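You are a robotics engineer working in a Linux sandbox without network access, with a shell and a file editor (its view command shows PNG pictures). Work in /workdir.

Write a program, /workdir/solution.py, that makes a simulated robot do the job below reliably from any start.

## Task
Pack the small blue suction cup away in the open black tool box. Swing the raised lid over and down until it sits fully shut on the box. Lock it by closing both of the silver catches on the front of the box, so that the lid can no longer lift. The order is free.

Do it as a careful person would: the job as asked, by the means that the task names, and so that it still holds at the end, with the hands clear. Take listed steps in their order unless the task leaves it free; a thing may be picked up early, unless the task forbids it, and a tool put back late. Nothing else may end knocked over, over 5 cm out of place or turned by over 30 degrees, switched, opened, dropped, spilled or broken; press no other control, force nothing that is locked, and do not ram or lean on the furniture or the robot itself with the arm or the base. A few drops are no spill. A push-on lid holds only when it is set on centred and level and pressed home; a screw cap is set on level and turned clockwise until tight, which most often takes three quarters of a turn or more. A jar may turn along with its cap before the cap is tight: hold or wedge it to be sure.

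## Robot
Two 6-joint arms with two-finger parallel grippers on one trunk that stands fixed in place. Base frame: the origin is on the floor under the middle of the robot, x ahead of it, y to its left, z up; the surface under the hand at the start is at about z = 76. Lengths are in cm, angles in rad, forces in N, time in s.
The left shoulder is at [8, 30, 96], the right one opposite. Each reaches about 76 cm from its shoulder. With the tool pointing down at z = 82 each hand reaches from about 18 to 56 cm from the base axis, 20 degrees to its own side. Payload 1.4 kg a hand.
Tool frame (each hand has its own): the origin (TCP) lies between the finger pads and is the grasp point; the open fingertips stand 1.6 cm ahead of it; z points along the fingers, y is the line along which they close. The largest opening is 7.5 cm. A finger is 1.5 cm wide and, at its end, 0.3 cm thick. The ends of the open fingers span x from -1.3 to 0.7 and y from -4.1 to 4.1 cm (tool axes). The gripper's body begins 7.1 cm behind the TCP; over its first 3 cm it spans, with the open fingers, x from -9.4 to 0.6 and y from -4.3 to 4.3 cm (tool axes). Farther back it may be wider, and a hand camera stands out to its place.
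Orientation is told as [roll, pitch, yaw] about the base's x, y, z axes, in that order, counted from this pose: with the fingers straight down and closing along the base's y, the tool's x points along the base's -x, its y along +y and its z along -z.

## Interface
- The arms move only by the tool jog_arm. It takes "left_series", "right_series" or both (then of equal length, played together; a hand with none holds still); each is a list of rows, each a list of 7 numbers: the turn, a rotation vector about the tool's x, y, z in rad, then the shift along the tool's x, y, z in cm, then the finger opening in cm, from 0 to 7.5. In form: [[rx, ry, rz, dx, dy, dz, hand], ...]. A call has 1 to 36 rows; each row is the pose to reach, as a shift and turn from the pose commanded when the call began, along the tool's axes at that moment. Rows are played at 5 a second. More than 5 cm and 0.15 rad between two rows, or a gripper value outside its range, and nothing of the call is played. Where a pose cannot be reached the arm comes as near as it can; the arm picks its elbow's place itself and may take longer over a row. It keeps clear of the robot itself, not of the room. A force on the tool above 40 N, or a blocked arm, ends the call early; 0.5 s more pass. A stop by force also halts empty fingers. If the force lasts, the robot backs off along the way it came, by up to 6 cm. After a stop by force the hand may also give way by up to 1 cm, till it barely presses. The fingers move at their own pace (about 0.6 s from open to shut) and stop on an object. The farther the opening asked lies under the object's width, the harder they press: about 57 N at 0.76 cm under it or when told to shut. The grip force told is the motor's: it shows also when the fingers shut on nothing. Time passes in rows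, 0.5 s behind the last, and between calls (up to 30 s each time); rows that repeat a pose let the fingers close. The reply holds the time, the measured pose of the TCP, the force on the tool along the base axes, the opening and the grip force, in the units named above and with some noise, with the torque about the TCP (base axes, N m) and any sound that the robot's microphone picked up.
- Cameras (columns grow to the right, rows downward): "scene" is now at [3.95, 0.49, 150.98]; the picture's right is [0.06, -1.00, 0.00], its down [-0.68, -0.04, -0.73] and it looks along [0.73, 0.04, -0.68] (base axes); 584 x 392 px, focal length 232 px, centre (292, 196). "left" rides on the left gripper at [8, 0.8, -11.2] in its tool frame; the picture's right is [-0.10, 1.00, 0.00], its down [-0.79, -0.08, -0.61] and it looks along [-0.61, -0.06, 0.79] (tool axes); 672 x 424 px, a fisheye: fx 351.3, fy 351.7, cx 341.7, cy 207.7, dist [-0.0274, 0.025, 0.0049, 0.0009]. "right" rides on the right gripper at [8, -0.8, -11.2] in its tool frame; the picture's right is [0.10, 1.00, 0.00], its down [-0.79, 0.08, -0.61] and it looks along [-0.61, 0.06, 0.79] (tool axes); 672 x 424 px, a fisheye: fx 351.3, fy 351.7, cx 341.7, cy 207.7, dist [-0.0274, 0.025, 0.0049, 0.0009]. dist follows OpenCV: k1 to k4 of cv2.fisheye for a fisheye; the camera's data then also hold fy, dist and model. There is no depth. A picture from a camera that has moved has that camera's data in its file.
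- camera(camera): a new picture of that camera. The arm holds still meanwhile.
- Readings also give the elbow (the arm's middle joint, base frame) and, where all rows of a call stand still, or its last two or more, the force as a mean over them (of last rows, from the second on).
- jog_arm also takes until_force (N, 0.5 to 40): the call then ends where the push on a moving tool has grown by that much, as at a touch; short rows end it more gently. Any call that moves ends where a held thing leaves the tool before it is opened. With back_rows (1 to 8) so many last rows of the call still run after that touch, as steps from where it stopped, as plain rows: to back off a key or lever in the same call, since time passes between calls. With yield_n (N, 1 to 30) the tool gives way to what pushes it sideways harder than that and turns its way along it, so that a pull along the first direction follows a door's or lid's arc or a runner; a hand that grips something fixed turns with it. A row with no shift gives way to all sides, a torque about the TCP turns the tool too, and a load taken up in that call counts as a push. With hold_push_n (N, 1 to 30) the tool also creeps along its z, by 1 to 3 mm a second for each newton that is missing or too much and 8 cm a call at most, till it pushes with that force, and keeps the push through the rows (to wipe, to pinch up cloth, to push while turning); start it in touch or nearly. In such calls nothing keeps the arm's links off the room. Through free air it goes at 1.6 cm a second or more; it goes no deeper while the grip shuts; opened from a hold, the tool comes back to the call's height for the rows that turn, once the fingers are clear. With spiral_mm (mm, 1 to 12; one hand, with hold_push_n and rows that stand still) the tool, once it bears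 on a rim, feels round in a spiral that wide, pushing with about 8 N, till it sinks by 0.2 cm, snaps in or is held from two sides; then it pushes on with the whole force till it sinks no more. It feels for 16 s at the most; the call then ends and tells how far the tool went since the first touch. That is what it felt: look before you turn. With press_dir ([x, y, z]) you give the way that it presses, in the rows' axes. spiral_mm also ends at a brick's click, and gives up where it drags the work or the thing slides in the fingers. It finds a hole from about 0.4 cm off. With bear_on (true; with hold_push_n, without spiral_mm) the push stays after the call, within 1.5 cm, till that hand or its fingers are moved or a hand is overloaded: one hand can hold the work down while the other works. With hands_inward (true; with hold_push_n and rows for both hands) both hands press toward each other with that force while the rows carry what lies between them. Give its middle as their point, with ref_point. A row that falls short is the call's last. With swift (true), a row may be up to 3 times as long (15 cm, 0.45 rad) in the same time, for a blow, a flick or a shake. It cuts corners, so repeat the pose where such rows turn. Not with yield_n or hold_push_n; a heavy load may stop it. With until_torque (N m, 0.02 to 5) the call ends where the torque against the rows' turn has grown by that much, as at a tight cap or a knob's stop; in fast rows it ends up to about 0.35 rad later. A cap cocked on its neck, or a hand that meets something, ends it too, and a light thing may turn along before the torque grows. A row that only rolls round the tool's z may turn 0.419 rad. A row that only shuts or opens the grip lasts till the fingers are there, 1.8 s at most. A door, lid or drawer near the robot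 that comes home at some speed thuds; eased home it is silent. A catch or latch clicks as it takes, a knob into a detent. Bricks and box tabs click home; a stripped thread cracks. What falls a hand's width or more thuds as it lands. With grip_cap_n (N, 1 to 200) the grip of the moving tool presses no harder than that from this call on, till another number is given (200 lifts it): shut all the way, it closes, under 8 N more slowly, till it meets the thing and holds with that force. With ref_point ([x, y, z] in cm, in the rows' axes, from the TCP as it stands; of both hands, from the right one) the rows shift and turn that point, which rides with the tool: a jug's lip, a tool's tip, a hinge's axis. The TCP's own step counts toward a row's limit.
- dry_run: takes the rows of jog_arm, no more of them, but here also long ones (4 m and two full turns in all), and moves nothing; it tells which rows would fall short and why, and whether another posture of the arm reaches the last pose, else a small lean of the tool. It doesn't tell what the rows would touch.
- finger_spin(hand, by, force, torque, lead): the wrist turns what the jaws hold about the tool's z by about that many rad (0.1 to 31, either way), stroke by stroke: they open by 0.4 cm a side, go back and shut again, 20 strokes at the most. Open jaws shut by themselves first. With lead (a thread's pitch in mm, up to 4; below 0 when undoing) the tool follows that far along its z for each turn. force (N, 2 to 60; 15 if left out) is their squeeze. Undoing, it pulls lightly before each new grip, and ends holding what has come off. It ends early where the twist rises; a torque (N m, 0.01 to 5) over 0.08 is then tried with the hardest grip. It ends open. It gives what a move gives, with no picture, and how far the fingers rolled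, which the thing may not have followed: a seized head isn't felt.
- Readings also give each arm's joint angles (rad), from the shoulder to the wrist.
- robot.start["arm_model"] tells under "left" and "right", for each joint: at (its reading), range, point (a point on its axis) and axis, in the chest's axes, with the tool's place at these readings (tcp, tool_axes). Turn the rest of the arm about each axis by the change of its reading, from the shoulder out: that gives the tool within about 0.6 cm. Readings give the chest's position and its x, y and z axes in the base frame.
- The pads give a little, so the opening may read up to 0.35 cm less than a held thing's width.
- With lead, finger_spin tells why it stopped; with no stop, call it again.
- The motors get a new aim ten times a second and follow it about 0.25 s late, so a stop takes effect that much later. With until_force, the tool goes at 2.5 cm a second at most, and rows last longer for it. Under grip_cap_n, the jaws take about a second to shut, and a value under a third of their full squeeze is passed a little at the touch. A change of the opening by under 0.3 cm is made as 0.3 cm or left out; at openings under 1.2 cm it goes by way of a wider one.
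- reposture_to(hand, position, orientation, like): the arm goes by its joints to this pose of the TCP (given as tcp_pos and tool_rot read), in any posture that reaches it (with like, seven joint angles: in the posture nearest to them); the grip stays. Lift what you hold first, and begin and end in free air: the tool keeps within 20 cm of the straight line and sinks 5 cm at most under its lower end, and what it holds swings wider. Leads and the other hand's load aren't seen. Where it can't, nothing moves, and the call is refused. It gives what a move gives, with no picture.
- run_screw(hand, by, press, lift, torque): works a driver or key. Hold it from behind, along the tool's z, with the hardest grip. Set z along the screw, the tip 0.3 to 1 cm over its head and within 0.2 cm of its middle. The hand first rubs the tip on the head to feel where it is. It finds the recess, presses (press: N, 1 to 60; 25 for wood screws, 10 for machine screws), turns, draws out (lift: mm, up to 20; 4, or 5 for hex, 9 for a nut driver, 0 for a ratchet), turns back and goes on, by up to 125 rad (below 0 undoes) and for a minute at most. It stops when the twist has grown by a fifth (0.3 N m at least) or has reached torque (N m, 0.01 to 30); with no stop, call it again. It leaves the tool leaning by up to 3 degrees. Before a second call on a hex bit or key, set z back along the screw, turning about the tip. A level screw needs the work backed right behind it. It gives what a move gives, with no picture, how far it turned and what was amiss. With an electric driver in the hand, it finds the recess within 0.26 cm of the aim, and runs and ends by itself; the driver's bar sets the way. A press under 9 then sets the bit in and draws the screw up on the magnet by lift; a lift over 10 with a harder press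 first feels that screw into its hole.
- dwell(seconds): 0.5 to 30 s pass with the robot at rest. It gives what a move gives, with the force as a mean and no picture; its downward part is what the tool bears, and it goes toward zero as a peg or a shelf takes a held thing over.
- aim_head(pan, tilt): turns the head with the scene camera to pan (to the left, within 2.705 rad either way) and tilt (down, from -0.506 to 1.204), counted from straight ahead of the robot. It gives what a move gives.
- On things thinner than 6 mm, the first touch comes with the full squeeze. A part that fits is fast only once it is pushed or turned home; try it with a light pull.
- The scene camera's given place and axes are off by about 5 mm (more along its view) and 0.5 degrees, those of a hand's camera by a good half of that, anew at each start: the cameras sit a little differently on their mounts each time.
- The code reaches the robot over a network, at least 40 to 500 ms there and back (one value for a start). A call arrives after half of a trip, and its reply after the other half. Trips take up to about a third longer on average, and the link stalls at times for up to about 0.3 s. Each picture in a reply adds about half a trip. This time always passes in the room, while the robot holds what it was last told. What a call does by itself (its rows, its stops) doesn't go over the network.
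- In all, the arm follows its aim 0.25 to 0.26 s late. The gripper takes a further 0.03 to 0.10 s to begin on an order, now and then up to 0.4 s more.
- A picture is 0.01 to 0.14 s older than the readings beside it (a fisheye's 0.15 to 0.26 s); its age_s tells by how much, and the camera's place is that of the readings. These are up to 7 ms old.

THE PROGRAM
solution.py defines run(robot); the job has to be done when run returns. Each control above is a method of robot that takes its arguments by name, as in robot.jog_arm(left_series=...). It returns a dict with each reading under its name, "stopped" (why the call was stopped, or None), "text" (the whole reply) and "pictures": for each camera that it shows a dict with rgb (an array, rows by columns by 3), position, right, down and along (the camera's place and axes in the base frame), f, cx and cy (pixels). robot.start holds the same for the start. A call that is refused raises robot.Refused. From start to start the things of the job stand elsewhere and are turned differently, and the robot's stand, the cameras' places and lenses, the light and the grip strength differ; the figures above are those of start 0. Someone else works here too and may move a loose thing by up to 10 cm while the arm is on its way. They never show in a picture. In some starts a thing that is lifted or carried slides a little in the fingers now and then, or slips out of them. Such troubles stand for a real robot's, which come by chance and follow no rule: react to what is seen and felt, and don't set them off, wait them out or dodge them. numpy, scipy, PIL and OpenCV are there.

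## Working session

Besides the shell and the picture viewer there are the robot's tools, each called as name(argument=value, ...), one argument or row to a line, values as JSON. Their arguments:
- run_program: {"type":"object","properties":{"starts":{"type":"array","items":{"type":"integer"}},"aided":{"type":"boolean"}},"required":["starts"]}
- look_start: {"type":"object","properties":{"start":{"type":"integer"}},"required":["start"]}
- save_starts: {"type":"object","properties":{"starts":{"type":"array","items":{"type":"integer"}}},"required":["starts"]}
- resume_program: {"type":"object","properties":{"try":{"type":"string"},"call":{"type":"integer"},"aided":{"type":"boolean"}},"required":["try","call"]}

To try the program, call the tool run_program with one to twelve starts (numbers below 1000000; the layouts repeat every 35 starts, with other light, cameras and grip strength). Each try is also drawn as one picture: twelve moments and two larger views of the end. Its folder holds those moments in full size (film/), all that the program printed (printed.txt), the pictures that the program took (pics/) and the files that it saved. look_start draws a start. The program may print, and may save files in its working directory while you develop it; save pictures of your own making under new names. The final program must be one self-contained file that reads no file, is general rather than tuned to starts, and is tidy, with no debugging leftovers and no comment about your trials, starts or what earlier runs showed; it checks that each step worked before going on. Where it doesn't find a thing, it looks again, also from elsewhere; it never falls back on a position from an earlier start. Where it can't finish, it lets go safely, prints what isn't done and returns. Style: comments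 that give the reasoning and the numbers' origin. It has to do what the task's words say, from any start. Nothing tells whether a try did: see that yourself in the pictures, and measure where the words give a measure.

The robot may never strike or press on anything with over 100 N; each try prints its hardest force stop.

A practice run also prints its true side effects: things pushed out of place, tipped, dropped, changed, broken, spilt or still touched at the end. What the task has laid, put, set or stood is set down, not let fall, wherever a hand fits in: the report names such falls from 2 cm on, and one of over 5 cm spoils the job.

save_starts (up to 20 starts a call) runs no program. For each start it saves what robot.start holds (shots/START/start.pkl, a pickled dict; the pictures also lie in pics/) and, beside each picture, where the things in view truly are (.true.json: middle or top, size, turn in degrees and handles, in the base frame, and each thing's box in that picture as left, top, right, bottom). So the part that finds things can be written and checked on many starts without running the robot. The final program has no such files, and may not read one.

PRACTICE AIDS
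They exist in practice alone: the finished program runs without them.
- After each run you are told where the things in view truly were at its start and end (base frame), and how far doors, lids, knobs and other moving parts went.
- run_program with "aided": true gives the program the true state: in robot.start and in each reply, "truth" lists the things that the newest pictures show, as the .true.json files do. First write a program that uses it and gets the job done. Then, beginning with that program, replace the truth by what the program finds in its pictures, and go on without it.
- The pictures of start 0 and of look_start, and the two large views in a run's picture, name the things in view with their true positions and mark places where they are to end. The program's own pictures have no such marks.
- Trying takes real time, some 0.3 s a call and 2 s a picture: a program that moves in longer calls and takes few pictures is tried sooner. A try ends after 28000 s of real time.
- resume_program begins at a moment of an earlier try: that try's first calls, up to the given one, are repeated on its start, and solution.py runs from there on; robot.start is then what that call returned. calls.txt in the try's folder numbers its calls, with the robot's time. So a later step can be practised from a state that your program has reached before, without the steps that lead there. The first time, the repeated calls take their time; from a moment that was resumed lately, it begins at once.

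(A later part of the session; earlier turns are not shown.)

```bash
cd /workdir/dev; ls; wc -l s*.py dbg2.py; cat mk.sh; cat dbg2.py
```

```text
F.pkl
M.pkl
a.txt
b.txt
brief.py
data.py
dbg.py
dbg2.py
e1.py
e2.py
e3.py
e4.py
e4lib.py
e5.py
ed.py
lib.py
lib0.py
mk.sh
p1_geom.py
p2_hand.py
p3_cam.py
p4_edge.py
plan0.py
s1_geom.py
s2_plan.py
s3_old.py
s3_see.py
s4_hand.py
s5_job.py
show.py
t10.py
t11.py
t12.py
t13.py
t14.py
t15.py
t16.py
t17.py
t18.py
t19.py
t20.py
t21.py
t4.py
t5.py
t6.py
t7.py
t8.py
t9.py
v012
v1.py
v10.py
v11.py
v2.py
v3.py
v4.py
v5.py
v6.py
v7.py
v8.py
v9.py
  165 s1_geom.py
  188 s2_plan.py
  337 s3_old.py
  363 s3_see.py
  226 s4_hand.py
  351 s5_job.py
   16 show.py
   54 dbg2.py
 1700 total
cd /workdir/dev; (cat s1_geom.py s2_plan.py s3_see.py s4_hand.py s5_job.py; echo "VERBOSE=${1:-0}"; cat dbg2.py) > ../solution.py; python -c "import ast;ast.parse(open('/workdir/solution.py').read())"


import pickle
LOG=[];STATE={'v':VERBOSE,'T':{}}
np.set_printoptions(suppress=True,linewidth=200,precision=2)
def fmt(a):
    if isinstance(a,(float,np.floating)):return f'{a:.2f}'
    if isinstance(a,tuple):return '('+' '.join(map(fmt,a))+')'
    return str(a)
def truth():
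    T=STATE['T']
    return ' '.join(str(T[k].get('now',T[k]['centre'])).replace(' ','') if k in T else '-' for k in('tool box','suction cup','tool box lid','tool box right catch','tool box left catch')) if T else ''
def dbg(*a):
    if a[0]=='gripped':STATE['carry']=1
    if a[0]=='placed':STATE['carry']=0
    line=f"{STATE.get('n',0)} "+' '.join(map(fmt,a))+(' | '+truth() if len(a)<4 and STATE['T'] else '')
    LOG.append(('note',{'note':line}));open('notes.txt','a').write(line+'\n')
    if STATE["v"]==2:print(line)
class Logged:
    def __init__(s,robot):
        s._r=robot;s.start=robot.start;s.Refused=robot.Refused;LOG.append(('start',robot.start));STATE['n']=0
    def __getattr__(s,name):
        f=getattr(s._r,name)
        def call(**kw):
            rows=kw.get('left_series')
            if STATE['v']==3 and STATE.get('carry') and rows and rows[0][6]==0 and np.any(np.array(rows)[:,:6]):
                STATE['left']=STATE.get('left',int(abs(s.start['left_tcp_pos'][0]*1000+s.start['left_tcp_pos'][1]*100))%22+3)
                if 0<STATE['left']<=len(rows):
                    k=STATE['left'];STATE['left']=-1
                    f(left_series=rows[:k]);f(left_series=[[0]*6+[3.5]]*4);kw=dict(left_series=[[0]*7]*6);dbg('DROPPED',k)
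                else:STATE['left']-=len(rows)
            r=f(**kw);STATE['n']+=1;LOG.append((str(STATE['n']),r))
            if 'truth' in r:STATE['T'].update({x['name']:x for x in r['truth']})
            ex=[l for l in r['text'].split('\n') if l and not l.startswith(('left_','right_','clock','chest','head','left joints','right joints','stops so far'))]
            if name=='jog_arm' and (ex or r['stopped']):dbg('  !',r['stopped'] or '',ex,'','')
            return r
        return call
real_run=run
def run(robot):
    try:real_run(Logged(robot))
    finally:
        dbg('end');pickle.dump(LOG,open('log.pkl','wb'))
def dbg_pic(hand):
    if STATE['v']==1:hand.robot.camera(camera=hand.side)

def keep(kind,sight,box,**k):
    LOG.append(('keep',dict(kind=kind,n=STATE['n'],sight=dict(vars(sight),log=None),box=(*box.origin[:2],box.yaw),T=dict(STATE['T']),**k)))
real_find=find_cup
def find_cup(sight,box,solids):
    keep('cup',sight,box,solids=solids);return real_find(sight,box,solids)
real_angle=Job.flap_angle
def _fa(s,sight,which):
    keep('flap',sight,s.box,which=which,catches=list(s.catches));return real_angle(s,sight,which)
Job.flap_angle=_fa
```

```bash
cd /workdir/dev; cat s1_geom.py s2_plan.py
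```

```text
"""Pack the suction cup into the tool box, ease the lid shut and lock both catches.

The left hand packs the cup, carries the lid's weight on its way down and
closes the catches. The right hand tips the lid over and then holds the box.
The scene camera finds the box. The left hand's camera measures that arm's
error against the box and guides the fingers to the cup and the catches.

Lengths are in cm. Joint angles are in rad, all other angles in degrees.
"""
import copy

import cv2
import numpy as np
from scipy.spatial.transform import Rotation

# ---------------------------------------------------------------------------
# Geometry
# ---------------------------------------------------------------------------

# From the robot's data sheet.
TABLE = 76.0
OPEN = 7.5
TIP = np.array([0.0, 0.0, 1.6])
FINGERS_DOWN = np.diag([-1.0, 1.0, -1.0])
UP = np.array([0.0, 0.0, 1.0])
NO_SPHERES = np.zeros((0, 4))

# The tool box, measured in camera pictures. Its frame stands on the table
# under its middle: x along the hinge, y toward the catches, z up.
HALF_LENGTH, HALF_WIDTH, RIM, FLOOR = 19.9, 10.1, 12.3, 0.5
CORNER = 1.4
HINGE = np.array([0.0, -10.6, 12.4])
LID_BACK, LID_REACH, LID_DEPTH = 0.35, 20.65, 5.55
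LID_OPEN = 105.0
CATCH_X, CATCH_Y, CATCH_Z = (-11.2, 11.2), 11.1, 9.9
FLAP_LENGTH, FLAP_HALF = 5.1, 1.95
CATCH_OPEN = 100.0

# The suction cup, measured likewise. The knob's height is that of its middle.
DISC_RADIUS, STEM_RADIUS, KNOB_RADIUS, KNOB_HEIGHT = 1.9, 0.45, 1.1, 3.8
# This leaves 1.4 cm on either side of the knob, three times the error of a near look.
GRASP_OPENING = 5.0


class Trouble(Exception):
    """A step could not be done; the text says why."""


def turn(vector):
    return Rotation.from_rotvec(np.asarray(vector, float)).as_matrix()


def turn_of(matrix):
    return Rotation.from_matrix(matrix).as_rotvec()


def about_x(degrees):
    return turn(np.radians(degrees)[..., None] * [1.0, 0.0, 0.0])


def about_z(degrees):
    return turn(np.radians(degrees) * UP)


def unit(v):
    v = np.asarray(v, float)
    return v / np.linalg.norm(v, axis=-1, keepdims=True)


def tool_axes(heading, tilt, roll=0.0):
    """The tool tilted from straight down toward a heading, then rolled about its fingers."""
    return about_z(heading) @ turn([0, -np.radians(tilt), 0]) @ FINGERS_DOWN @ about_z(roll)


def block(centre, axes, half):
    """An obstacle. Centre and axes may hold one entry for each knot of a path."""
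    return np.asarray(centre, float), np.asarray(axes, float), np.asarray(half, float)


class Box:
    """Where the tool box stands, and its parts as obstacles."""

    def __init__(self, x, y, yaw):
        self.origin, self.yaw, self.axes = np.array([x, y, TABLE]), yaw, about_z(yaw)

    def at(self, point):
        return self.origin + np.asarray(point, float) @ self.axes.T

    def local(self, point):
        return (np.asarray(point, float) - self.origin) @ self.axes

    def apart(self, other):
        """How far the ends of the box lie from those of another estimate."""
        ends = [[-HALF_LENGTH, 0, 0], [HALF_LENGTH, 0, 0]]
        return np.linalg.norm(self.at(ends) - other.at(ends), axis=1).max()

    def holds(self, point):
        x, y, z = self.local(point)
        return abs(x) < HALF_LENGTH and abs(y) < HALF_WIDTH and z < RIM

    def lid_axes(self, angle):
        return self.axes @ about_x(angle)

    def on_lid(self, angle, point):
        """A point of the lid: y runs from the hinge to the front, z from its rim to its top."""
        return self.at(HINGE) + self.lid_axes(angle) @ np.asarray(point, float)

    def flap_axes(self, angle):
        return self.axes @ about_x(-np.asarray(angle, float))

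    def on_flap(self, which, angle, point):
        """A point of a catch's flap: z runs from its pivot to its end, y out of its outer face."""
        return self.at([CATCH_X[which], CATCH_Y, CATCH_Z]) + self.flap_axes(angle) @ np.asarray(point, float)

    def body(self):
        return [block(self.at([0, 0, RIM / 2]), self.axes, [HALF_LENGTH, HALF_WIDTH, RIM / 2])]

    def walls(self):
        z = RIM / 2
        return ([block(self.at([0, s * (HALF_WIDTH - 0.2), z]), self.axes, [HALF_LENGTH, 0.2, z]) for s in (-1, 1)]
                + [block(self.at([s * (HALF_LENGTH - 0.2), 0, z]), self.axes, [0.2, HALF_WIDTH, z]) for s in (-1, 1)])

    def lid(self, angle):
        """The lid's shell and the carrying handle on top of it."""
        half, axes = np.array([HALF_LENGTH, LID_REACH / 2, LID_DEPTH / 2]), self.lid_axes(angle)
        return [block(self.on_lid(angle, half * [0, 1, 1]), axes, half),
                block(self.on_lid(angle, [0, LID_REACH / 2, LID_DEPTH + 1.2]), axes, [8.5, 1.2, 1.2])]

    def flap(self, which, angle):
        return [block(self.on_flap(which, angle, [0, 0, FLAP_LENGTH / 2]), self.flap_axes(angle),
                      [FLAP_HALF, 0.4, FLAP_LENGTH / 2])]

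    def flaps(self, angles):
        return self.flap(0, angles[0]) + self.flap(1, angles[1])


class Cup:
    """The suction cup: standing on its disc (heading None), or lying with its knob toward a heading."""

    def __init__(self, knob, heading=None):
        self.knob, self.heading = np.asarray(knob, float), heading
        # Lying, it rests on the rims of disc and knob, so its axis slopes down by 13 degrees.
        self.axis = UP if heading is None else about_z(heading) @ [0.974, 0.0, -0.225]
        self.knob_height = KNOB_HEIGHT if heading is None else KNOB_RADIUS
        self.base = self.knob - KNOB_HEIGHT * self.axis

    def over_table(self):
        return self.knob[2] - self.knob_height - TABLE

    def spheres(self):
        return np.array([[*(self.base + h * self.axis), r] for h, r in ((1.2, 1.9), (3.5, 1.2))])

    def solids(self):
        return [block(self.base + 2.1 * self.axis, np.eye(3), [2.1] * 3)]


TABLE_TOP = [block([100, 0, TABLE - 20], np.eye(3), [75, 150, 20])]
# The robot's own mounting plate and head pole, and a low keep-out zone over
# each far side of the table, where other people's things lie.
ROOM = [block([-5, 0, 87], np.eye(3), [17, 44, 5]),
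        block([-3, 0, 125], np.eye(3), [6, 6, 35]),
        block([95, 70, TABLE], np.eye(3), [30, 33, 7]),
        block([80, -75, TABLE], np.eye(3), [33, 34, 11])]


# ---------------------------------------------------------------------------
# Arm model and path planning
# ---------------------------------------------------------------------------

def hand_spheres(*openings):
    """Spheres (x, y, z, radius in tool axes) that fill the gripper at each opening, after its data sheet and pictures."""
    finger = np.array([(-0.1, 0.15, 1.1, 0.5), (-0.3, 0.2, 0.0, 0.8), (-0.3, 0.3, -1.6, 0.9), (-1.6, 0.2, -2.1, 0.8),
                       (-0.6, 0.6, -3.5, 1.2), (-3.0, 0.3, -3.9, 1.0), (-0.7, 1.3, -5.4, 1.4),
                       (-3.0, 0.9, -5.6, 1.4), (-5.3, 0.5, -5.9, 1.2), (-8.3, 0.4, -6.6, 1.1)])
    finger = np.vstack([finger + [0, opening / 2, 0, 0] for opening in openings])
    rail = [(x, y, -8.0, 1.5) for x in (-0.9, -4.4, -7.9) for y in (-3.0, 0.0, 3.0)]
    wrist = [(-7.6, 0, -10.2, 2.0), (-4.4, 0, -11.5, 3.1), (-4.4, 0, -16.0, 3.3)]
    camera = [(0.5, 0, -11.5, 1.3), (3.0, 0, -11.8, 1.3), (5.5, 0, -12.0, 1.3), (8.5, 0, -11.8, 2.3)]
    return np.vstack([finger, finger * [1, -1, 1, 1], rail, wrist, camera])


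class Chain:
    """An arm's kinematics, with an estimate of how far the real arm is off its readings."""

    def __init__(self, start, side):
        model = start["arm_model"][side]
        chest, axes = np.array(start["chest position"]), np.array(start["chest axes"])
        self.used = [i for i, axis in enumerate(model["axis"]) if np.any(axis)]
        self.at = np.array(model["at"])[self.used]
        self.points = np.array(model["point"])[self.used] @ axes + chest
        self.cross = [np.cross(np.eye(3), a) for a in unit(np.array(model["axis"])[self.used] @ axes)]
        self.tcp = np.array(model["tcp"]) @ axes + chest
        self.tool = Rotation.from_matrix((np.array(model["tool_axes"]) @ axes).T).as_matrix()
        # Stay off the joints' ends, and off the stretched elbow and the folded wrist, where the robot could
        # pick another posture than the planned one. Bent by 2.8 rad, the elbow brings the wrist to the shoulder.
        self.low, self.high = (np.array(model["range"])[self.used] + [0.1, -0.1]).T
        self.low[[2, 4]], self.high[[2, 4]] = (0.55, 0.35), (2.68, np.pi - 0.35)
        # Six joint offsets and a shift. Their spread makes up the stated
        # 2 to 6 degrees, most of it in the soft wrist.
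        self.error = np.zeros(9)
        self.doubt = np.diag([0.015, 0.02, 0.025, 0.04, 0.04, 0.04, 0.5, 0.5, 0.3]) ** 2

    def as_read(self, joints):
        """TCP, tool axes and joint centres for rows of joint readings."""
        axes, shift, points = np.tile(np.eye(3), (len(joints), 1, 1)), np.zeros((len(joints), 3)), []
        for i, (point, k) in enumerate(zip(self.points, self.cross)):
            points.append(axes @ point + shift)
            angle = (joints[:, i] - self.at[i])[:, None, None]
            axes = axes @ (np.eye(3) + np.sin(angle) * k + (1 - np.cos(angle)) * (k @ k))
            shift = points[-1] - axes @ point
        return axes @ self.tcp + shift, axes @ self.tool, np.stack(points, 1)

    def real(self, joints):
        tcp, axes, points = self.as_read(joints + self.error[:6])
        return tcp + self.error[6:], axes, points + self.error[6:]

    def error_map(self, joints):
        """How the error terms turn (rad) and shift the tool in this posture."""
        tcp, axes, _ = self.as_read(joints + np.vstack([np.zeros(6), 1e-4 * np.eye(6)]))
        by_joint = np.c_[turn_of(axes[1:] @ axes[0].T), tcp[1:] - tcp[0]].T / 1e-4
        return np.c_[by_joint, np.eye(6)[:, 3:]]

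    def learn(self, joints, twist):
        """Kalman step on a measured twist of the tool, which is good to 0.6 degrees and 1.5 mm."""
        slopes = self.error_map(joints)
        spread = slopes @ self.doubt @ slopes.T + np.diag([0.01] * 3 + [0.15] * 3) ** 2
        gain = self.doubt @ slopes.T @ np.linalg.inv(spread)
        self.error += gain @ twist
        # The error changes with posture and load, so it is never known for good.
        self.doubt += np.diag([0.004] * 6 + [0.6] * 3) ** 2 - gain @ slopes @ self.doubt


class Poses:
    """Real poses of an arm for rows of joint angles; knot tells each row's place in its path."""

    def __init__(self, chain, joints, spheres, knot=None):
        self.joints = np.atleast_2d(joints)
        self.knot = np.arange(len(self.joints)) if knot is None else knot
        self.tcp, self.axes, self.links = chain.real(self.joints)
        self.x, self.y, self.z = self.axes.transpose(2, 0, 1)
        share = np.linspace(0, 1, 6)[None, :, None]
        forearm = [self.links[:, 2:3] * (1 - share) + self.links[:, 3:4] * share, self.links[:, 4:5]]
        hand = self.tcp[:, None] + spheres[:, :3] @ self.axes.transpose(0, 2, 1)
        self.centres = np.concatenate([hand] + forearm, 1)
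        self.radii = np.r_[spheres[:, 3], [4.0] * 7]
        self.behind = np.r_[np.linalg.norm((spheres[:, :3] - TIP) * [1, 0, 1], axis=1), [30.0] * 7]

    def point(self, offset):
        return self.tcp + self.axes @ np.asarray(offset, float)

    def gaps(self, solids):
        """Each sphere's distance from the nearest of the solids."""
        nearest = np.inf
        for centre, axes, half in solids:
            if centre.ndim == 2:
                centre, axes = centre[self.knot][:, None], axes[self.knot]
            d = np.abs((self.centres - centre) @ axes) - half
            nearest = np.minimum(nearest, np.linalg.norm(np.maximum(d, 0), axis=-1) + np.minimum(d.max(-1), 0))
        return nearest - self.radii

    def crowding(self, solids, margin=3.0, at_tip=None):
        """Penalties for coming nearer than the margin, steep within the arm's own error of 1.2 cm.

        With at_tip the margin tapers to that value at the fingertips, for work in touch.
        """
        wanted = margin if at_tip is None else np.minimum(margin, at_tip + 0.3 * self.behind)
        gaps = self.gaps(solids)
        return np.c_[0.4 * np.maximum(0, wanted - gaps), 1.5 * np.maximum(0, np.minimum(wanted, 1.2) - gaps)]


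def optimise(chain, guess, spheres, wishes, smooth=3.0, begin=None, rounds=40):
    """Levenberg-Marquardt over a joint path: least squares of wishes(poses) and of the steps between knots."""
    path = np.array(guess, float)
    count = len(path)
    knots = np.arange(count)
    steps = smooth * np.kron(np.diff(np.eye(count + 1), axis=0)[int(begin is None):, 1:], np.eye(6))
    anchor = np.zeros(len(steps))
    if begin is not None:
        anchor[:6] = smooth * begin

    def residuals(joints, knot):
        beyond = joints - np.clip(joints, chain.low, chain.high)
        return np.column_stack(wishes(Poses(chain, joints, spheres, knot)) + [40 * beyond])

    def cost_of(joints):
        return (residuals(joints, knots) ** 2).sum() + ((steps @ joints.ravel() - anchor) ** 2).sum()

    nudges = np.vstack([np.zeros(6), 1e-4 * np.eye(6)])
    cost, damping = cost_of(path), 10.0
    for _ in range(rounds):
        r = residuals((path[:, None] + nudges).reshape(-1, 6), np.repeat(knots, 7)).reshape(count, 7, -1)
        slopes = (r[:, 1:] - r[:, :1]) / 1e-4
        normal = steps.T @ steps
        for k in knots:
            normal[6 * k:6 * k + 6, 6 * k:6 * k + 6] += slopes[k] @ slopes[k].T
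        gradient = steps.T @ (steps @ path.ravel() - anchor) + np.einsum("kim,km->ki", slopes, r[:, 0]).ravel()
        for _ in range(8):
            trial = path - np.linalg.solve(normal + damping * np.eye(6 * count), gradient).reshape(count, 6)
            gain = cost - cost_of(trial)
            if gain > 0:
                break
            damping *= 5
        else:
            break
        path, cost, damping = trial, cost - gain, max(damping / 4, 0.02)
        if gain < 2e-3:
            break
    return path, cost


def reach(chain, tcp, axes, guess=None):
    """Joint angles that come as near as they can to a pose, obstacles aside."""
    def wishes(p):
        return [p.tcp - tcp, 10 * (p.axes - axes).reshape(-1, 9)]
    return optimise(chain, [chain.at if guess is None else guess], NO_SPHERES, wishes, rounds=25)[0][0]


def best_path(chain, seeds, count, spheres, wishes, smooth=3.0):
    """The cheapest of the paths that grow from some seed postures, with its cost."""
    return min((optimise(chain, np.tile(seed, (count, 1)), spheres, wishes, smooth) for seed in seeds),
               key=lambda result: result[1])


def subdivided(path, pace):
    return np.vstack([np.linspace(a, b, 2 + int(np.abs(b - a).max() / pace))[1:] for a, b in zip(path, path[1:])])


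def route(chain, begin, goal, spheres, solids):
    """A path through free air, or None. Random detours get the optimiser round the box and its lid."""
    count = int(np.clip(np.abs(goal - begin).max() / 0.07, 8, 22))
    share = np.linspace(0, 1, count + 1)[1:, None]
    detours = np.random.default_rng(0).normal(size=(150, 1, 6)) * np.linspace(0, 0.7, 150)[:, None, None]
    guesses = np.clip(begin + (goal - begin) * share + detours * np.sin(np.pi * share), chain.low, chain.high)
    crowding = Poses(chain, guesses.reshape(-1, 6), spheres).crowding(solids).reshape(len(guesses), -1)
    order = np.argsort((crowding ** 2).sum(1) + 40 * (detours ** 2).sum((1, 2)))

    def wishes(p):
        return [p.crowding(solids, 3.5), 100 * (p.knot == count - 1)[:, None] * (p.joints - goal)]

    # A path cannot keep more distance than its two ends have.
    at_ends = Poses(chain, [begin, goal], spheres).gaps(solids).min()
    best, best_gap = None, min(0.5, at_ends - 0.5)
    for guess in guesses[order[:5]]:
        path = optimise(chain, guess, spheres, wishes, 12.0, begin)[0]
        path[-1] = goal
        gap = Poses(chain, subdivided(np.vstack([begin, path]), 0.03), spheres).gaps(solids).min()
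        if gap > best_gap:
            best, best_gap = path, gap
        if gap > min(1.8, at_ends - 0.2):
            break
    return best
```

```bash
cd /workdir/dev; cat s3_see.py
```

```text
# ---------------------------------------------------------------------------
# Vision
# ---------------------------------------------------------------------------

class Sight:
    """A picture with its camera. blind marks the pixels that the robot itself covers."""

    def __init__(self, picture):
        self.rgb = np.asarray(picture["rgb"])
        self.position = np.array(picture["position"], float)
        self.axes = Rotation.from_matrix(np.array([picture[k] for k in ("right", "down", "along")]).T).as_matrix()
        self.focal = np.array([picture["f"], picture.get("fy", picture["f"])])
        self.centre = np.array([picture["cx"], picture["cy"]])
        self.dist = picture["dist"] if picture.get("model") == "fisheye" else None
        # In logarithms, contrasts and colours hardly depend on the light's strength.
        self.log = cv2.GaussianBlur(np.log(self.rgb.astype(np.float32) + 10), (0, 0), 0.7)
        self.blind = np.zeros(self.rgb.shape[:2], np.uint8)

    def moved(self, twist, pivot):
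        """The same picture, with the camera turned (rad) about a pivot and shifted."""
        other, rotation = copy.copy(self), turn(twist[:3])
        other.position, other.axes = pivot + twist[3:] + rotation @ (self.position - pivot), rotation @ self.axes
        return other

    def bent(self, angle):
        return angle * (1 + sum(k * angle ** (2 * i + 2) for i, k in enumerate(self.dist)))

    def pixels(self, points):
        local = (np.asarray(points, float) - self.position) @ self.axes
        if self.dist is None:
            return self.centre + self.focal * local[..., :2] / np.maximum(local[..., 2:], 1.0)
        off = np.linalg.norm(local[..., :2], axis=-1, keepdims=True) + 1e-9
        return self.centre + self.focal * local[..., :2] / off * self.bent(np.arctan2(off, local[..., 2:]))

    def at_height(self, pixels, z):
        """Where the rays through some pixels meet a level plane."""
        flat = (np.asarray(pixels, float) - self.centre) / self.focal
        off = np.linalg.norm(flat, axis=-1, keepdims=True) + 1e-9
        table = np.linspace(0, 1.5, 300)
        angle = np.arctan(off) if self.dist is None else np.interp(off, self.bent(table), table)
        rays = np.concatenate([flat / off * np.sin(angle), np.cos(angle)], -1) @ self.axes.T
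        return self.position + rays * (z - self.position[2]) / np.minimum(rays[..., 2:], -1e-6)

    def hides(self, points, solids, shrink=0.5):
        """Which points lie behind a solid. The solids shrink, so that their own edges stay in view."""
        hidden = np.zeros(len(points), bool)
        for centre, axes, half in solids:
            half = np.maximum(half - shrink, 0.02)
            eye, ray = (self.position - centre) @ axes, (points - self.position) @ axes + 1e-9
            planes = np.stack([(-half - eye) / ray, (half - eye) / ray])
            enter, leave = planes.min(0).max(1), planes.max(0).min(1)
            hidden |= (enter < leave) & (enter < 0.98) & (leave > 0)
        return hidden

    def cover_arm(self, poses):
        """Blank out an arm as the scene camera sees it, with 1 cm to spare for its error."""
        upper_arm = np.linspace(poses.links[0, 1], poses.links[0, 2], 7)
        for centre, radius in zip(np.vstack([poses.centres[0], upper_arm]), np.r_[poses.radii, [4.5] * 7]):
            depth = (centre - self.position) @ self.axes[:, 2]
            if depth > 5:
                cv2.circle(self.blind, tuple(map(int, self.pixels(centre))),
                           int(self.focal[0] * (radius + 1) / depth), 1, -1)

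    def cover_fingers(self, tcp, axes, opening):
        """Blank out the two wedge-shaped fingers and their rail as the hand's camera sees them."""
        finger = np.array([(0.6, 0, 1.6), (-0.7, 0, 1.6), (0.6, 0.3, 1.6), (-0.7, 0.3, 1.6), (0.5, 0, -6.5),
                           (0.5, 2.4, -5), (0.5, 2.4, -6.5), (-9.4, 0, -5.5), (-9.4, 1, -5.5)]) + [0, opening / 2, 0]
        rail = np.array([(x, y, z) for x in (-9.4, 0.6) for y in (-4.3, 0, 4.3) for z in (-6.5, -10)])
        for part in (finger, finger * [1, -1, 1], rail):
            points = ((part[:, None] + part[None]) / 2).reshape(-1, 3)
            cv2.fillConvexPoly(self.blind, cv2.convexHull(self.pixels(tcp + points @ axes.T).astype(np.int32)), 1)
        self.blind = cv2.dilate(self.blind, np.ones((15, 15), np.uint8))


class Outline:
    """Samples of a thing's edges, and the solids that may hide them.

    A row holds a point, the edge's direction, the outward direction, a tone
    (the inside is darker -1, brighter 1, either 0), a radius and a part
    number. A rounded edge is given by its axis and its radius.
    """

    def __init__(self, rows, solids):
        self.rows, self.solids = np.vstack(rows), solids

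    def seen(self, sight):
        """The samples in view: their points, pixels, outward normals in the picture, tones and parts."""
        points, along, outward, (tone, radius, part) = *np.split(self.rows[:, :9], 3, 1), self.rows[:, 9:].T
        side = unit(np.cross(along, points - sight.position))
        lean = (side * outward).sum(1)
        side *= np.where(lean < 0, -1, 1)[:, None]
        points = points + side * radius[:, None]
        pixels = sight.pixels(points)
        # A rounded edge shows only as a silhouette, within its own quarter circle.
        ok = ((radius == 0) | (np.abs(lean) > 0.7)) & ~sight.hides(points, self.solids)
        ok &= (pixels > 3).all(1) & (pixels < np.subtract(sight.rgb.shape[1::-1], 4)).all(1)
        points, pixels = points[ok], pixels[ok]
        normals = unit(sight.pixels(points + 0.05 * along[ok]) - pixels + 1e-9)[:, ::-1] * [1, -1]
        normals *= np.where(((sight.pixels(points + 0.05 * side[ok]) - pixels) * normals).sum(1) < 0, -1, 1)[:, None]
        return points, pixels, normals, tone[ok], part[ok]


def box_outline(box, lid, catches):
    """The edges of the tool box, for given angles of its lid and catches."""
    rows = []

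    def edge(place, a, b, outward, tone, radius=0.0, part=-1):
        start, end = place(a), place(b)
        count = max(3, int(np.linalg.norm(end - start) / (0.5 if tone > 0 else 1.5)))
        traits = np.r_[unit(end - start), unit(place(np.add(a, outward)) - start), tone, radius, part]
        rows.append(np.c_[np.linspace(start, end, 2 * count + 1)[1::2], np.tile(traits, (count, 1))])

    def on_lid(point):
        return box.on_lid(lid, point)

    x, y, z = HALF_LENGTH - CORNER, HALF_WIDTH - CORNER, LID_DEPTH - CORNER
    ys = {-1: LID_BACK + CORNER, 1: LID_REACH - CORNER}
    raised = lid > 20
    for s in (-1, 1):
        edge(box.at, [-x, s * HALF_WIDTH, RIM], [x, s * HALF_WIDTH, RIM], [0, s, 1], 0)
        edge(box.at, [s * HALF_LENGTH, -y, RIM], [s * HALF_LENGTH, y, RIM], [s, 0, 1], 0)
        # The foot is drawn in a little.
        edge(box.at, [-x, s * 10.0, 0.2], [x, s * 10.0, 0.2], [0, s, -1], -1)
        edge(box.at, [s * 19.55, -y, 0.2], [s * 19.55, y, 0.2], [s, 0, -1], -1)
        edge(on_lid, [-x, ys[s], z], [x, ys[s], z], [0, s, 1], -1, CORNER, LID)
        edge(on_lid, [s * x, ys[-1], z], [s * x, ys[1], z], [s, 0, 1], -1, CORNER, LID)
        if raised:
            edge(on_lid, [-x, ys[s] + s * CORNER, 0.2], [x, ys[s] + s * CORNER, 0.2], [0, s, -1], 0, 0, LID)
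            edge(on_lid, [s * HALF_LENGTH, ys[-1], 0.2], [s * HALF_LENGTH, ys[1], 0.2], [s, 0, -1], 0, 0, LID)
        for t in (-1, 1):
            edge(box.at, [s * x, t * y, 1.5], [s * x, t * y, RIM], [s, t, 0], -1, CORNER)
            edge(on_lid, [s * x, ys[t], 0], [s * x, ys[t], z], [s, t, 0], -1, CORNER, LID)
    # Each catch has three silver plates: a keeper on the lid, a base on the box and the flap.
    for which, (x, angle) in enumerate(zip(CATCH_X, catches)):
        def on_flap(point):
            return box.on_flap(which, angle, point)

        for s in (-1, 1):
            edge(on_lid, [x + s * 2.05, 21.45, -0.5], [x + s * 2.05, 21.45, 2.3], [s, 0, 0], 1, 0, LID)
            edge(box.at, [x + s * 2.3, 10.95, 9.6], [x + s * 2.3, 10.95, 12.65], [s, 0, 0], 1)
            edge(on_flap, [s * FLAP_HALF, 0, 0], [s * FLAP_HALF, 0, FLAP_LENGTH], [s, 0, 0], 1, 0, which)
        edge(on_lid, [x - 2.05, 21.45, 2.3], [x + 2.05, 21.45, 2.3], [0, 0, 1], 1, 0, LID)
        edge(on_flap, [-FLAP_HALF, 0, FLAP_LENGTH], [FLAP_HALF, 0, FLAP_LENGTH], [0, 0, 1], 1, 0, which)
        if raised:
            edge(on_lid, [x - 2.05, 21.45, -0.5], [x + 2.05, 21.45, -0.5], [0, 0, -1], 1, 0, LID)
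            edge(box.at, [x - 2.3, 10.95, 12.65], [x + 2.3, 10.95, 12.65], [0, 0, 1], 1)
    flaps = [(centre, axes, half + [0.4, 0, 0.4]) for centre, axes, half in box.flaps(catches)]
    return Outline(rows, (box.walls() if raised else box.body()) + box.lid(lid)[:1] + flaps)


def cup_outline(cup, solids):
    """The rim of the cup's disc, the two bevelled rims of its knob, and the sides of its stem."""
    first = unit(np.cross(cup.axis, [0.3, 0.1, 0.6]))
    ring = np.linspace(0, 2 * np.pi, 32, endpoint=False)[:, None]
    radial = np.cos(ring) * first + np.sin(ring) * np.cross(cup.axis, first)
    rows = [np.c_[cup.base + height * cup.axis + (radius - bevel) * radial, np.cross(cup.axis, radial),
                  unit(radial + end * cup.axis), np.tile([0, bevel, -1], (32, 1))]
            for height, radius, end, bevel in ((0.05, DISC_RADIUS, -1, 0), (KNOB_HEIGHT - 0.3, KNOB_RADIUS, -1, 0.1),
                                               (KNOB_HEIGHT + 0.25, KNOB_RADIUS, 1, 0.15))]
    rows += [np.r_[cup.base + height * cup.axis, cup.axis, side, 0, STEM_RADIUS, -1]
             for height in (1.5, 1.9, 2.3, 2.7) for side in radial[::8]]
    return Outline(rows, solids)


LID = 2             # the lid's part number in an Outline; the flaps are 0 and 1
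FAIR_EDGE = 0.4     # the strength credited where the robot hides an edge: neither for nor against a fit
GOOD_FIT = 0.6      # an outline that lies on its object agrees by 0.65 to 0.85, a misplaced one by about 0.5 or less


def edge_strength(step):
    """From 0 to 1. A step of 12 % in brightness, a few times the cameras' grain, counts half."""
    return step ** 2 / (step ** 2 + 0.12 ** 2)


def edges_across(sight, pixels, normals, tone, span):
    """For each sample, the edges found within span pixels along its normal, and where the picture is blind."""
    offsets = np.arange(-span - 1, span + 2.0)[None, :, None, None] * normals[:, None, None]
    beside = np.array([-1.5, 0, 1.5])[None, None, :, None] * (normals[:, ::-1] * [1, -1])[:, None, None]
    grid = (pixels[:, None, None] + offsets + beside).astype(np.float32).reshape(len(pixels), -1, 2)
    colour = cv2.remap(sight.log, grid, None, cv2.INTER_LINEAR, borderMode=cv2.BORDER_REPLICATE)
    colour = colour.reshape(len(pixels), -1, 3, 3).mean(2)
    blind = cv2.remap(sight.blind, grid, None, cv2.INTER_NEAREST, borderValue=1)
    blind = blind.reshape(len(pixels), -1, 3).any(2)[:, 1:-1]
    change = colour[:, :-2] - colour[:, 2:]
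    # Silver mirrors its surroundings, so an edge of the wrong tone still counts a little.
    step = np.sqrt((change ** 2).mean(2)) * np.where(tone[:, None] * change.mean(2) < 0, 0.3, 1)
    peak = (step >= np.roll(step, 1, 1)) & (step >= np.roll(step, -1, 1))
    return edge_strength(step) * (peak & ~blind), blind


def agreement(sight, outline, part=None, slack=2.0):
    """How well each uncovered sample of an outline, or of one part, lies within slack pixels of an edge (0 to 1)."""
    _, pixels, normals, tone, parts = outline.seen(sight)
    chosen = np.ones(len(parts), bool) if part is None else parts == part
    if not chosen.any():
        return np.zeros(0)
    # A flap on its own may mirror anything, so its tone does not count.
    span, tone = int(2.5 * slack), tone * (part in (None, LID))
    strength, blind = edges_across(sight, pixels[chosen], normals[chosen], tone[chosen], span)
    return (strength * np.exp(-0.5 * (np.arange(-span, span + 1) / slack) ** 2)).max(1)[~blind[:, span]]


def merit(fit):
    """One number for an agreement, by which outlines of different lengths can be compared."""
    return (fit - FAIR_EDGE).sum()


def fit_outline(sight, outline, pivot, doubt, spans):
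    """The twist of the camera about a pivot that lays the outline on the picture's edges.

    doubt is the twist's prior covariance. The search draws twists, keeps the
    best and draws again round them, over ever shorter spans of pixels.
    """
    random, twist, spread, prior = np.random.default_rng(0), np.zeros(6), doubt, np.linalg.inv(doubt)
    for span in spans:
        now = sight.moved(twist, pivot)
        points, pixels, normals, tone, _ = outline.seen(now)
        if len(points) < 20:
            break
        slopes = np.stack([((now.moved(nudge, pivot + twist[3:]).pixels(points) - pixels) * normals).sum(1)
                           for nudge in 1e-3 * np.eye(6)]) / 1e-3
        strength, blind = edges_across(now, pixels, normals, tone, span)
        # Reward nearness to an edge, on a grid of third pixels for the fine rounds.
        fine = 3 if span <= 6 else 1
        apart = np.arange(-span * fine, span * fine + 1)[:, None] / fine - np.arange(-span, span + 1)
        nearness = np.exp(-0.5 * (apart / max(1.3, span / 10)) ** 2).astype(np.float32)
        reward = (strength.astype(np.float32)[:, None] * nearness).max(2)
        reward = np.maximum(reward, FAIR_EDGE * np.repeat(blind, fine, 1)[:, :reward.shape[1]])
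        reward = np.pad(reward, ((0, 0), (1, 1)), constant_values=FAIR_EDGE / 2)
        centre = np.zeros(6)
        for _ in range(7):
            tries = np.vstack([centre, random.multivariate_normal(centre, spread, 2500)])
            column = np.clip(np.rint((tries @ slopes + span) * fine + 1), 0, reward.shape[1] - 1).astype(int)
            score = reward[np.arange(len(points)), column].sum(1) - ((tries + twist) @ prior * (tries + twist)).sum(1)
            best = tries[np.argsort(-score)[:60]]
            centre, spread = best[:20].mean(0), 1.2 * np.cov(best.T) + 0.2 * spread
        twist, spread = twist + centre, 2 * spread + 0.01 * doubt
    return twist


def fit_box(sight, guess, lid, catches):
    """Refine a box in the scene camera's picture: the box, the sight that matches it, and the agreement."""
    # Nine unknowns: the camera's stated error (0.5 degrees, 5 mm, more along
    # its view) and the box's own place. Together they make the one twist seen.
    lever = np.cross(np.eye(3), guess.origin - sight.position)
    slopes = np.zeros((6, 9))
    slopes[:3, :3], slopes[3:, :3], slopes[3:, 3:6] = np.eye(3), lever.T, sight.axes
    slopes[3, 6] = slopes[4, 7] = slopes[2, 8] = -1
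    prior = np.diag([0.006] * 3 + [0.35, 0.35, 0.6] + [2.0, 2.0, 0.08]) ** 2
    doubt = slopes @ prior @ slopes.T
    outline = box_outline(guess, lid, catches)
    twist = fit_outline(sight, outline, guess.origin, doubt, (10, 6, 4))
    unknowns = prior @ slopes.T @ np.linalg.solve(doubt, twist)
    box = Box(*(guess.origin[:2] + unknowns[6:8]), guess.yaw + np.degrees(unknowns[8]))
    matched = sight.moved(slopes[:, :6] @ unknowns[:6], guess.origin)
    return box, matched, agreement(matched, box_outline(box, lid, catches))


def search_box(sight, lid, catches):
    """Guesses of the box's place, best first: all the table within reach, turned up to 30 degrees."""
    grey = sight.log.mean(2)
    gx, gy = (cv2.Sobel(grey, cv2.CV_32F, *order) / 4 for order in ((1, 0), (0, 1)))
    ways = np.linspace(0, 2 * np.pi, 12, endpoint=False)
    rising = np.stack([edge_strength(np.maximum(gx * np.cos(w) + gy * np.sin(w), 0) * 0.7) for w in ways])
    maps = np.concatenate([rising, np.maximum(rising, np.roll(rising, 6, 0))])
    # Clutter has edges everywhere and every way: count only what stands out from its surroundings.
    maps = np.stack([cv2.GaussianBlur(m, (0, 0), 1.2) - cv2.GaussianBlur(m, (0, 0), 6) for m in maps])
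    maps = np.pad(maps * (sight.blind == 0), ((0, 0), (1, 1), (1, 1)))
    found = []
    # The grid is laid out in patches, within which the box looks much the same.
    shifts = np.stack(np.meshgrid(np.arange(-11.0, 12), np.arange(-10.0, 10), [0.0]), -1).reshape(-1, 1, 3)
    for x, y, yaw in np.stack(np.meshgrid([46, 69], [-25, -5, 15], np.arange(-30, 31, 3)), -1).reshape(-1, 3):
        points, _, normals, tone, _ = (a[::2] for a in box_outline(Box(x, y, yaw), lid, catches).seen(sight))
        way = np.rint(np.arctan2(normals[:, 1], normals[:, 0]) / ways[1] + 6 * (tone > 0)).astype(int) % 12
        u, v = np.clip(np.rint(sight.pixels(points + shifts)) + 1, 0, np.subtract(maps.shape[:0:-1], 1)).astype(int).T
        score = maps[(way + 12 * (tone == 0))[:, None], v, u].sum(0)
        found.append((score.max(), Box(*([x, y] + shifts[score.argmax(), 0, :2]), yaw)))
    guesses = []
    for _, box in sorted(found, key=lambda entry: -entry[0]):
        if all(box.apart(other) > 3 for other in guesses):
            guesses.append(box)
    return guesses[:3]


def at_hand(box, point):
    """Whether a point lies where the left hand can get at it: in the box, or on the table in front of it."""
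    return box.holds(point) or (box.local(point)[1] > 0 and 20 < point[0] < 82 and point[1] < 55)


def blue_spots(sight):
    """Patches with the colour of the cup's knob and stem, largest first: the thickest place and the area of each."""
    # Blue against red, after taking out the colour cast that the room's greys show.
    blue = sight.log[..., 2] - sight.log[..., 0]
    green = sight.log[..., 1] - (sight.log[..., 2] + sight.log[..., 0]) / 2
    grey = (np.abs(blue) < 0.35) & (np.abs(green) < 0.15) & (sight.rgb.max(2) < 245)
    if grey.any():
        blue, green = blue - np.median(blue[grey]), green - np.median(green[grey])
    # The knob has a blue of 0.5 or more, three times the disc's, and none of the green of turquoise things.
    count, labels, stats, _ = cv2.connectedComponentsWithStats(((blue > 0.3) & (green < 0.1)).astype(np.uint8))
    for label in 1 + np.argsort(-stats[1:count, cv2.CC_STAT_AREA])[:30]:
        patch = labels == label
        depth = np.percentile(blue[patch], 90)
        core = patch & (blue > 0.55 * depth)
        if depth > 0.4 and np.median(green[core]) < 0.06:
            thickness = cv2.distanceTransform(core.astype(np.uint8), cv2.DIST_L2, 5)
            yield np.argwhere(thickness > 0.85 * thickness.max()).mean(0)[::-1], core.sum()


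def knob_area(sight, place):
    return np.pi * (KNOB_RADIUS * sight.focal[0] / np.linalg.norm(place - sight.position)) ** 2


def guess_cup(sight, box):
    """Where to look for the cup, or None. To the scene camera it is a few blurred pixels, with no shape to fit."""
    for pixel, area in blue_spots(sight):
        place = sight.at_height(pixel, TABLE + 3)
        if at_hand(box, place) and 0.2 < area / knob_area(sight, place) < 4:
            return Cup(place + 0.8 * UP)
    return None


def find_cup(sight, box, solids):
    """The cup in a picture of the hand's camera, or None. solids are the things that may hide a part of it."""
    # The colour has already told what it is, so its outline may be fainter than the box's.
    fits = [(None, GOOD_FIT - 0.09)]
    for pixel, area in blue_spots(sight):
        # At the picture's border too little of the cup shows to tell how it lies.
        if min(*pixel, *(sight.rgb.shape[1::-1] - pixel)) < 1.2 * np.sqrt(area):
            continue
        ray = unit(sight.at_height(pixel, TABLE) - sight.position)
        places = [place for place in sight.position + np.geomspace(9, 60, 55)[:, None] * ray
                  if -1 < place[2] - TABLE < 7 and at_hand(box, place) and 0.2 < area / knob_area(sight, place) < 4]
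        # Standing is by far the likeliest, and from some sides a lying cup looks much the same.
        for heading in [None, *range(0, 360, 30)]:
            cup, fit = fit_cup(sight, places, heading, max(2.0, np.sqrt(area) / 7), solids)
            if heading is None and fit > 0.75:
                return cup
            fits.append((cup, fit - 0.04 * (heading is not None)))
    return max(fits, key=lambda entry: entry[1])[0]


def fit_cup(sight, places, heading, slack, solids):
    """Fit a cup whose knob or stem is near one of some places along a ray: the cup and its agreement."""
    axis = Cup(UP, heading).axis
    guesses = [Cup(place + up * axis, heading) for place in places for up in (0, 0.7, 1.4)]
    # The arm's error may put it 1.6 cm too high or too low, and the box's floor adds its own thickness.
    guesses = [cup for cup in guesses if -1.6 < cup.over_table() < 1.6 + FLOOR]
    if not guesses:
        return None, 0.0
    # From low down, the table's height leaves the distance open; then the size in the picture tells it.
    guess = max(guesses, key=lambda cup: merit(agreement(sight, cup_outline(cup, solids), slack=slack))
                - cup.over_table() ** 2)
    # The guess is unsure by 3 mm across the ray, by a tenth along it and by 7 mm in height.
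    ray = guess.knob - sight.position
    certainty = np.linalg.inv(0.3 ** 2 * np.eye(3) + 0.1 ** 2 * np.outer(ray, ray)) + np.diag(UP) / 0.7 ** 2
    doubt = np.diag([1e-6, 1e-6, 1e-6 if heading is None else 0.2 ** 2, 0, 0, 0])
    doubt[3:, 3:] = np.linalg.inv(certainty)
    twist = fit_outline(sight, cup_outline(guess, solids), guess.knob, doubt, (int(4 * slack), 8, 4))
    cup = Cup(guess.knob - twist[3:], None if heading is None else heading - np.degrees(twist[2]))
    fit = agreement(sight, cup_outline(cup, solids))
    return cup, fit.mean() if len(fit) > 30 else 0.0
```

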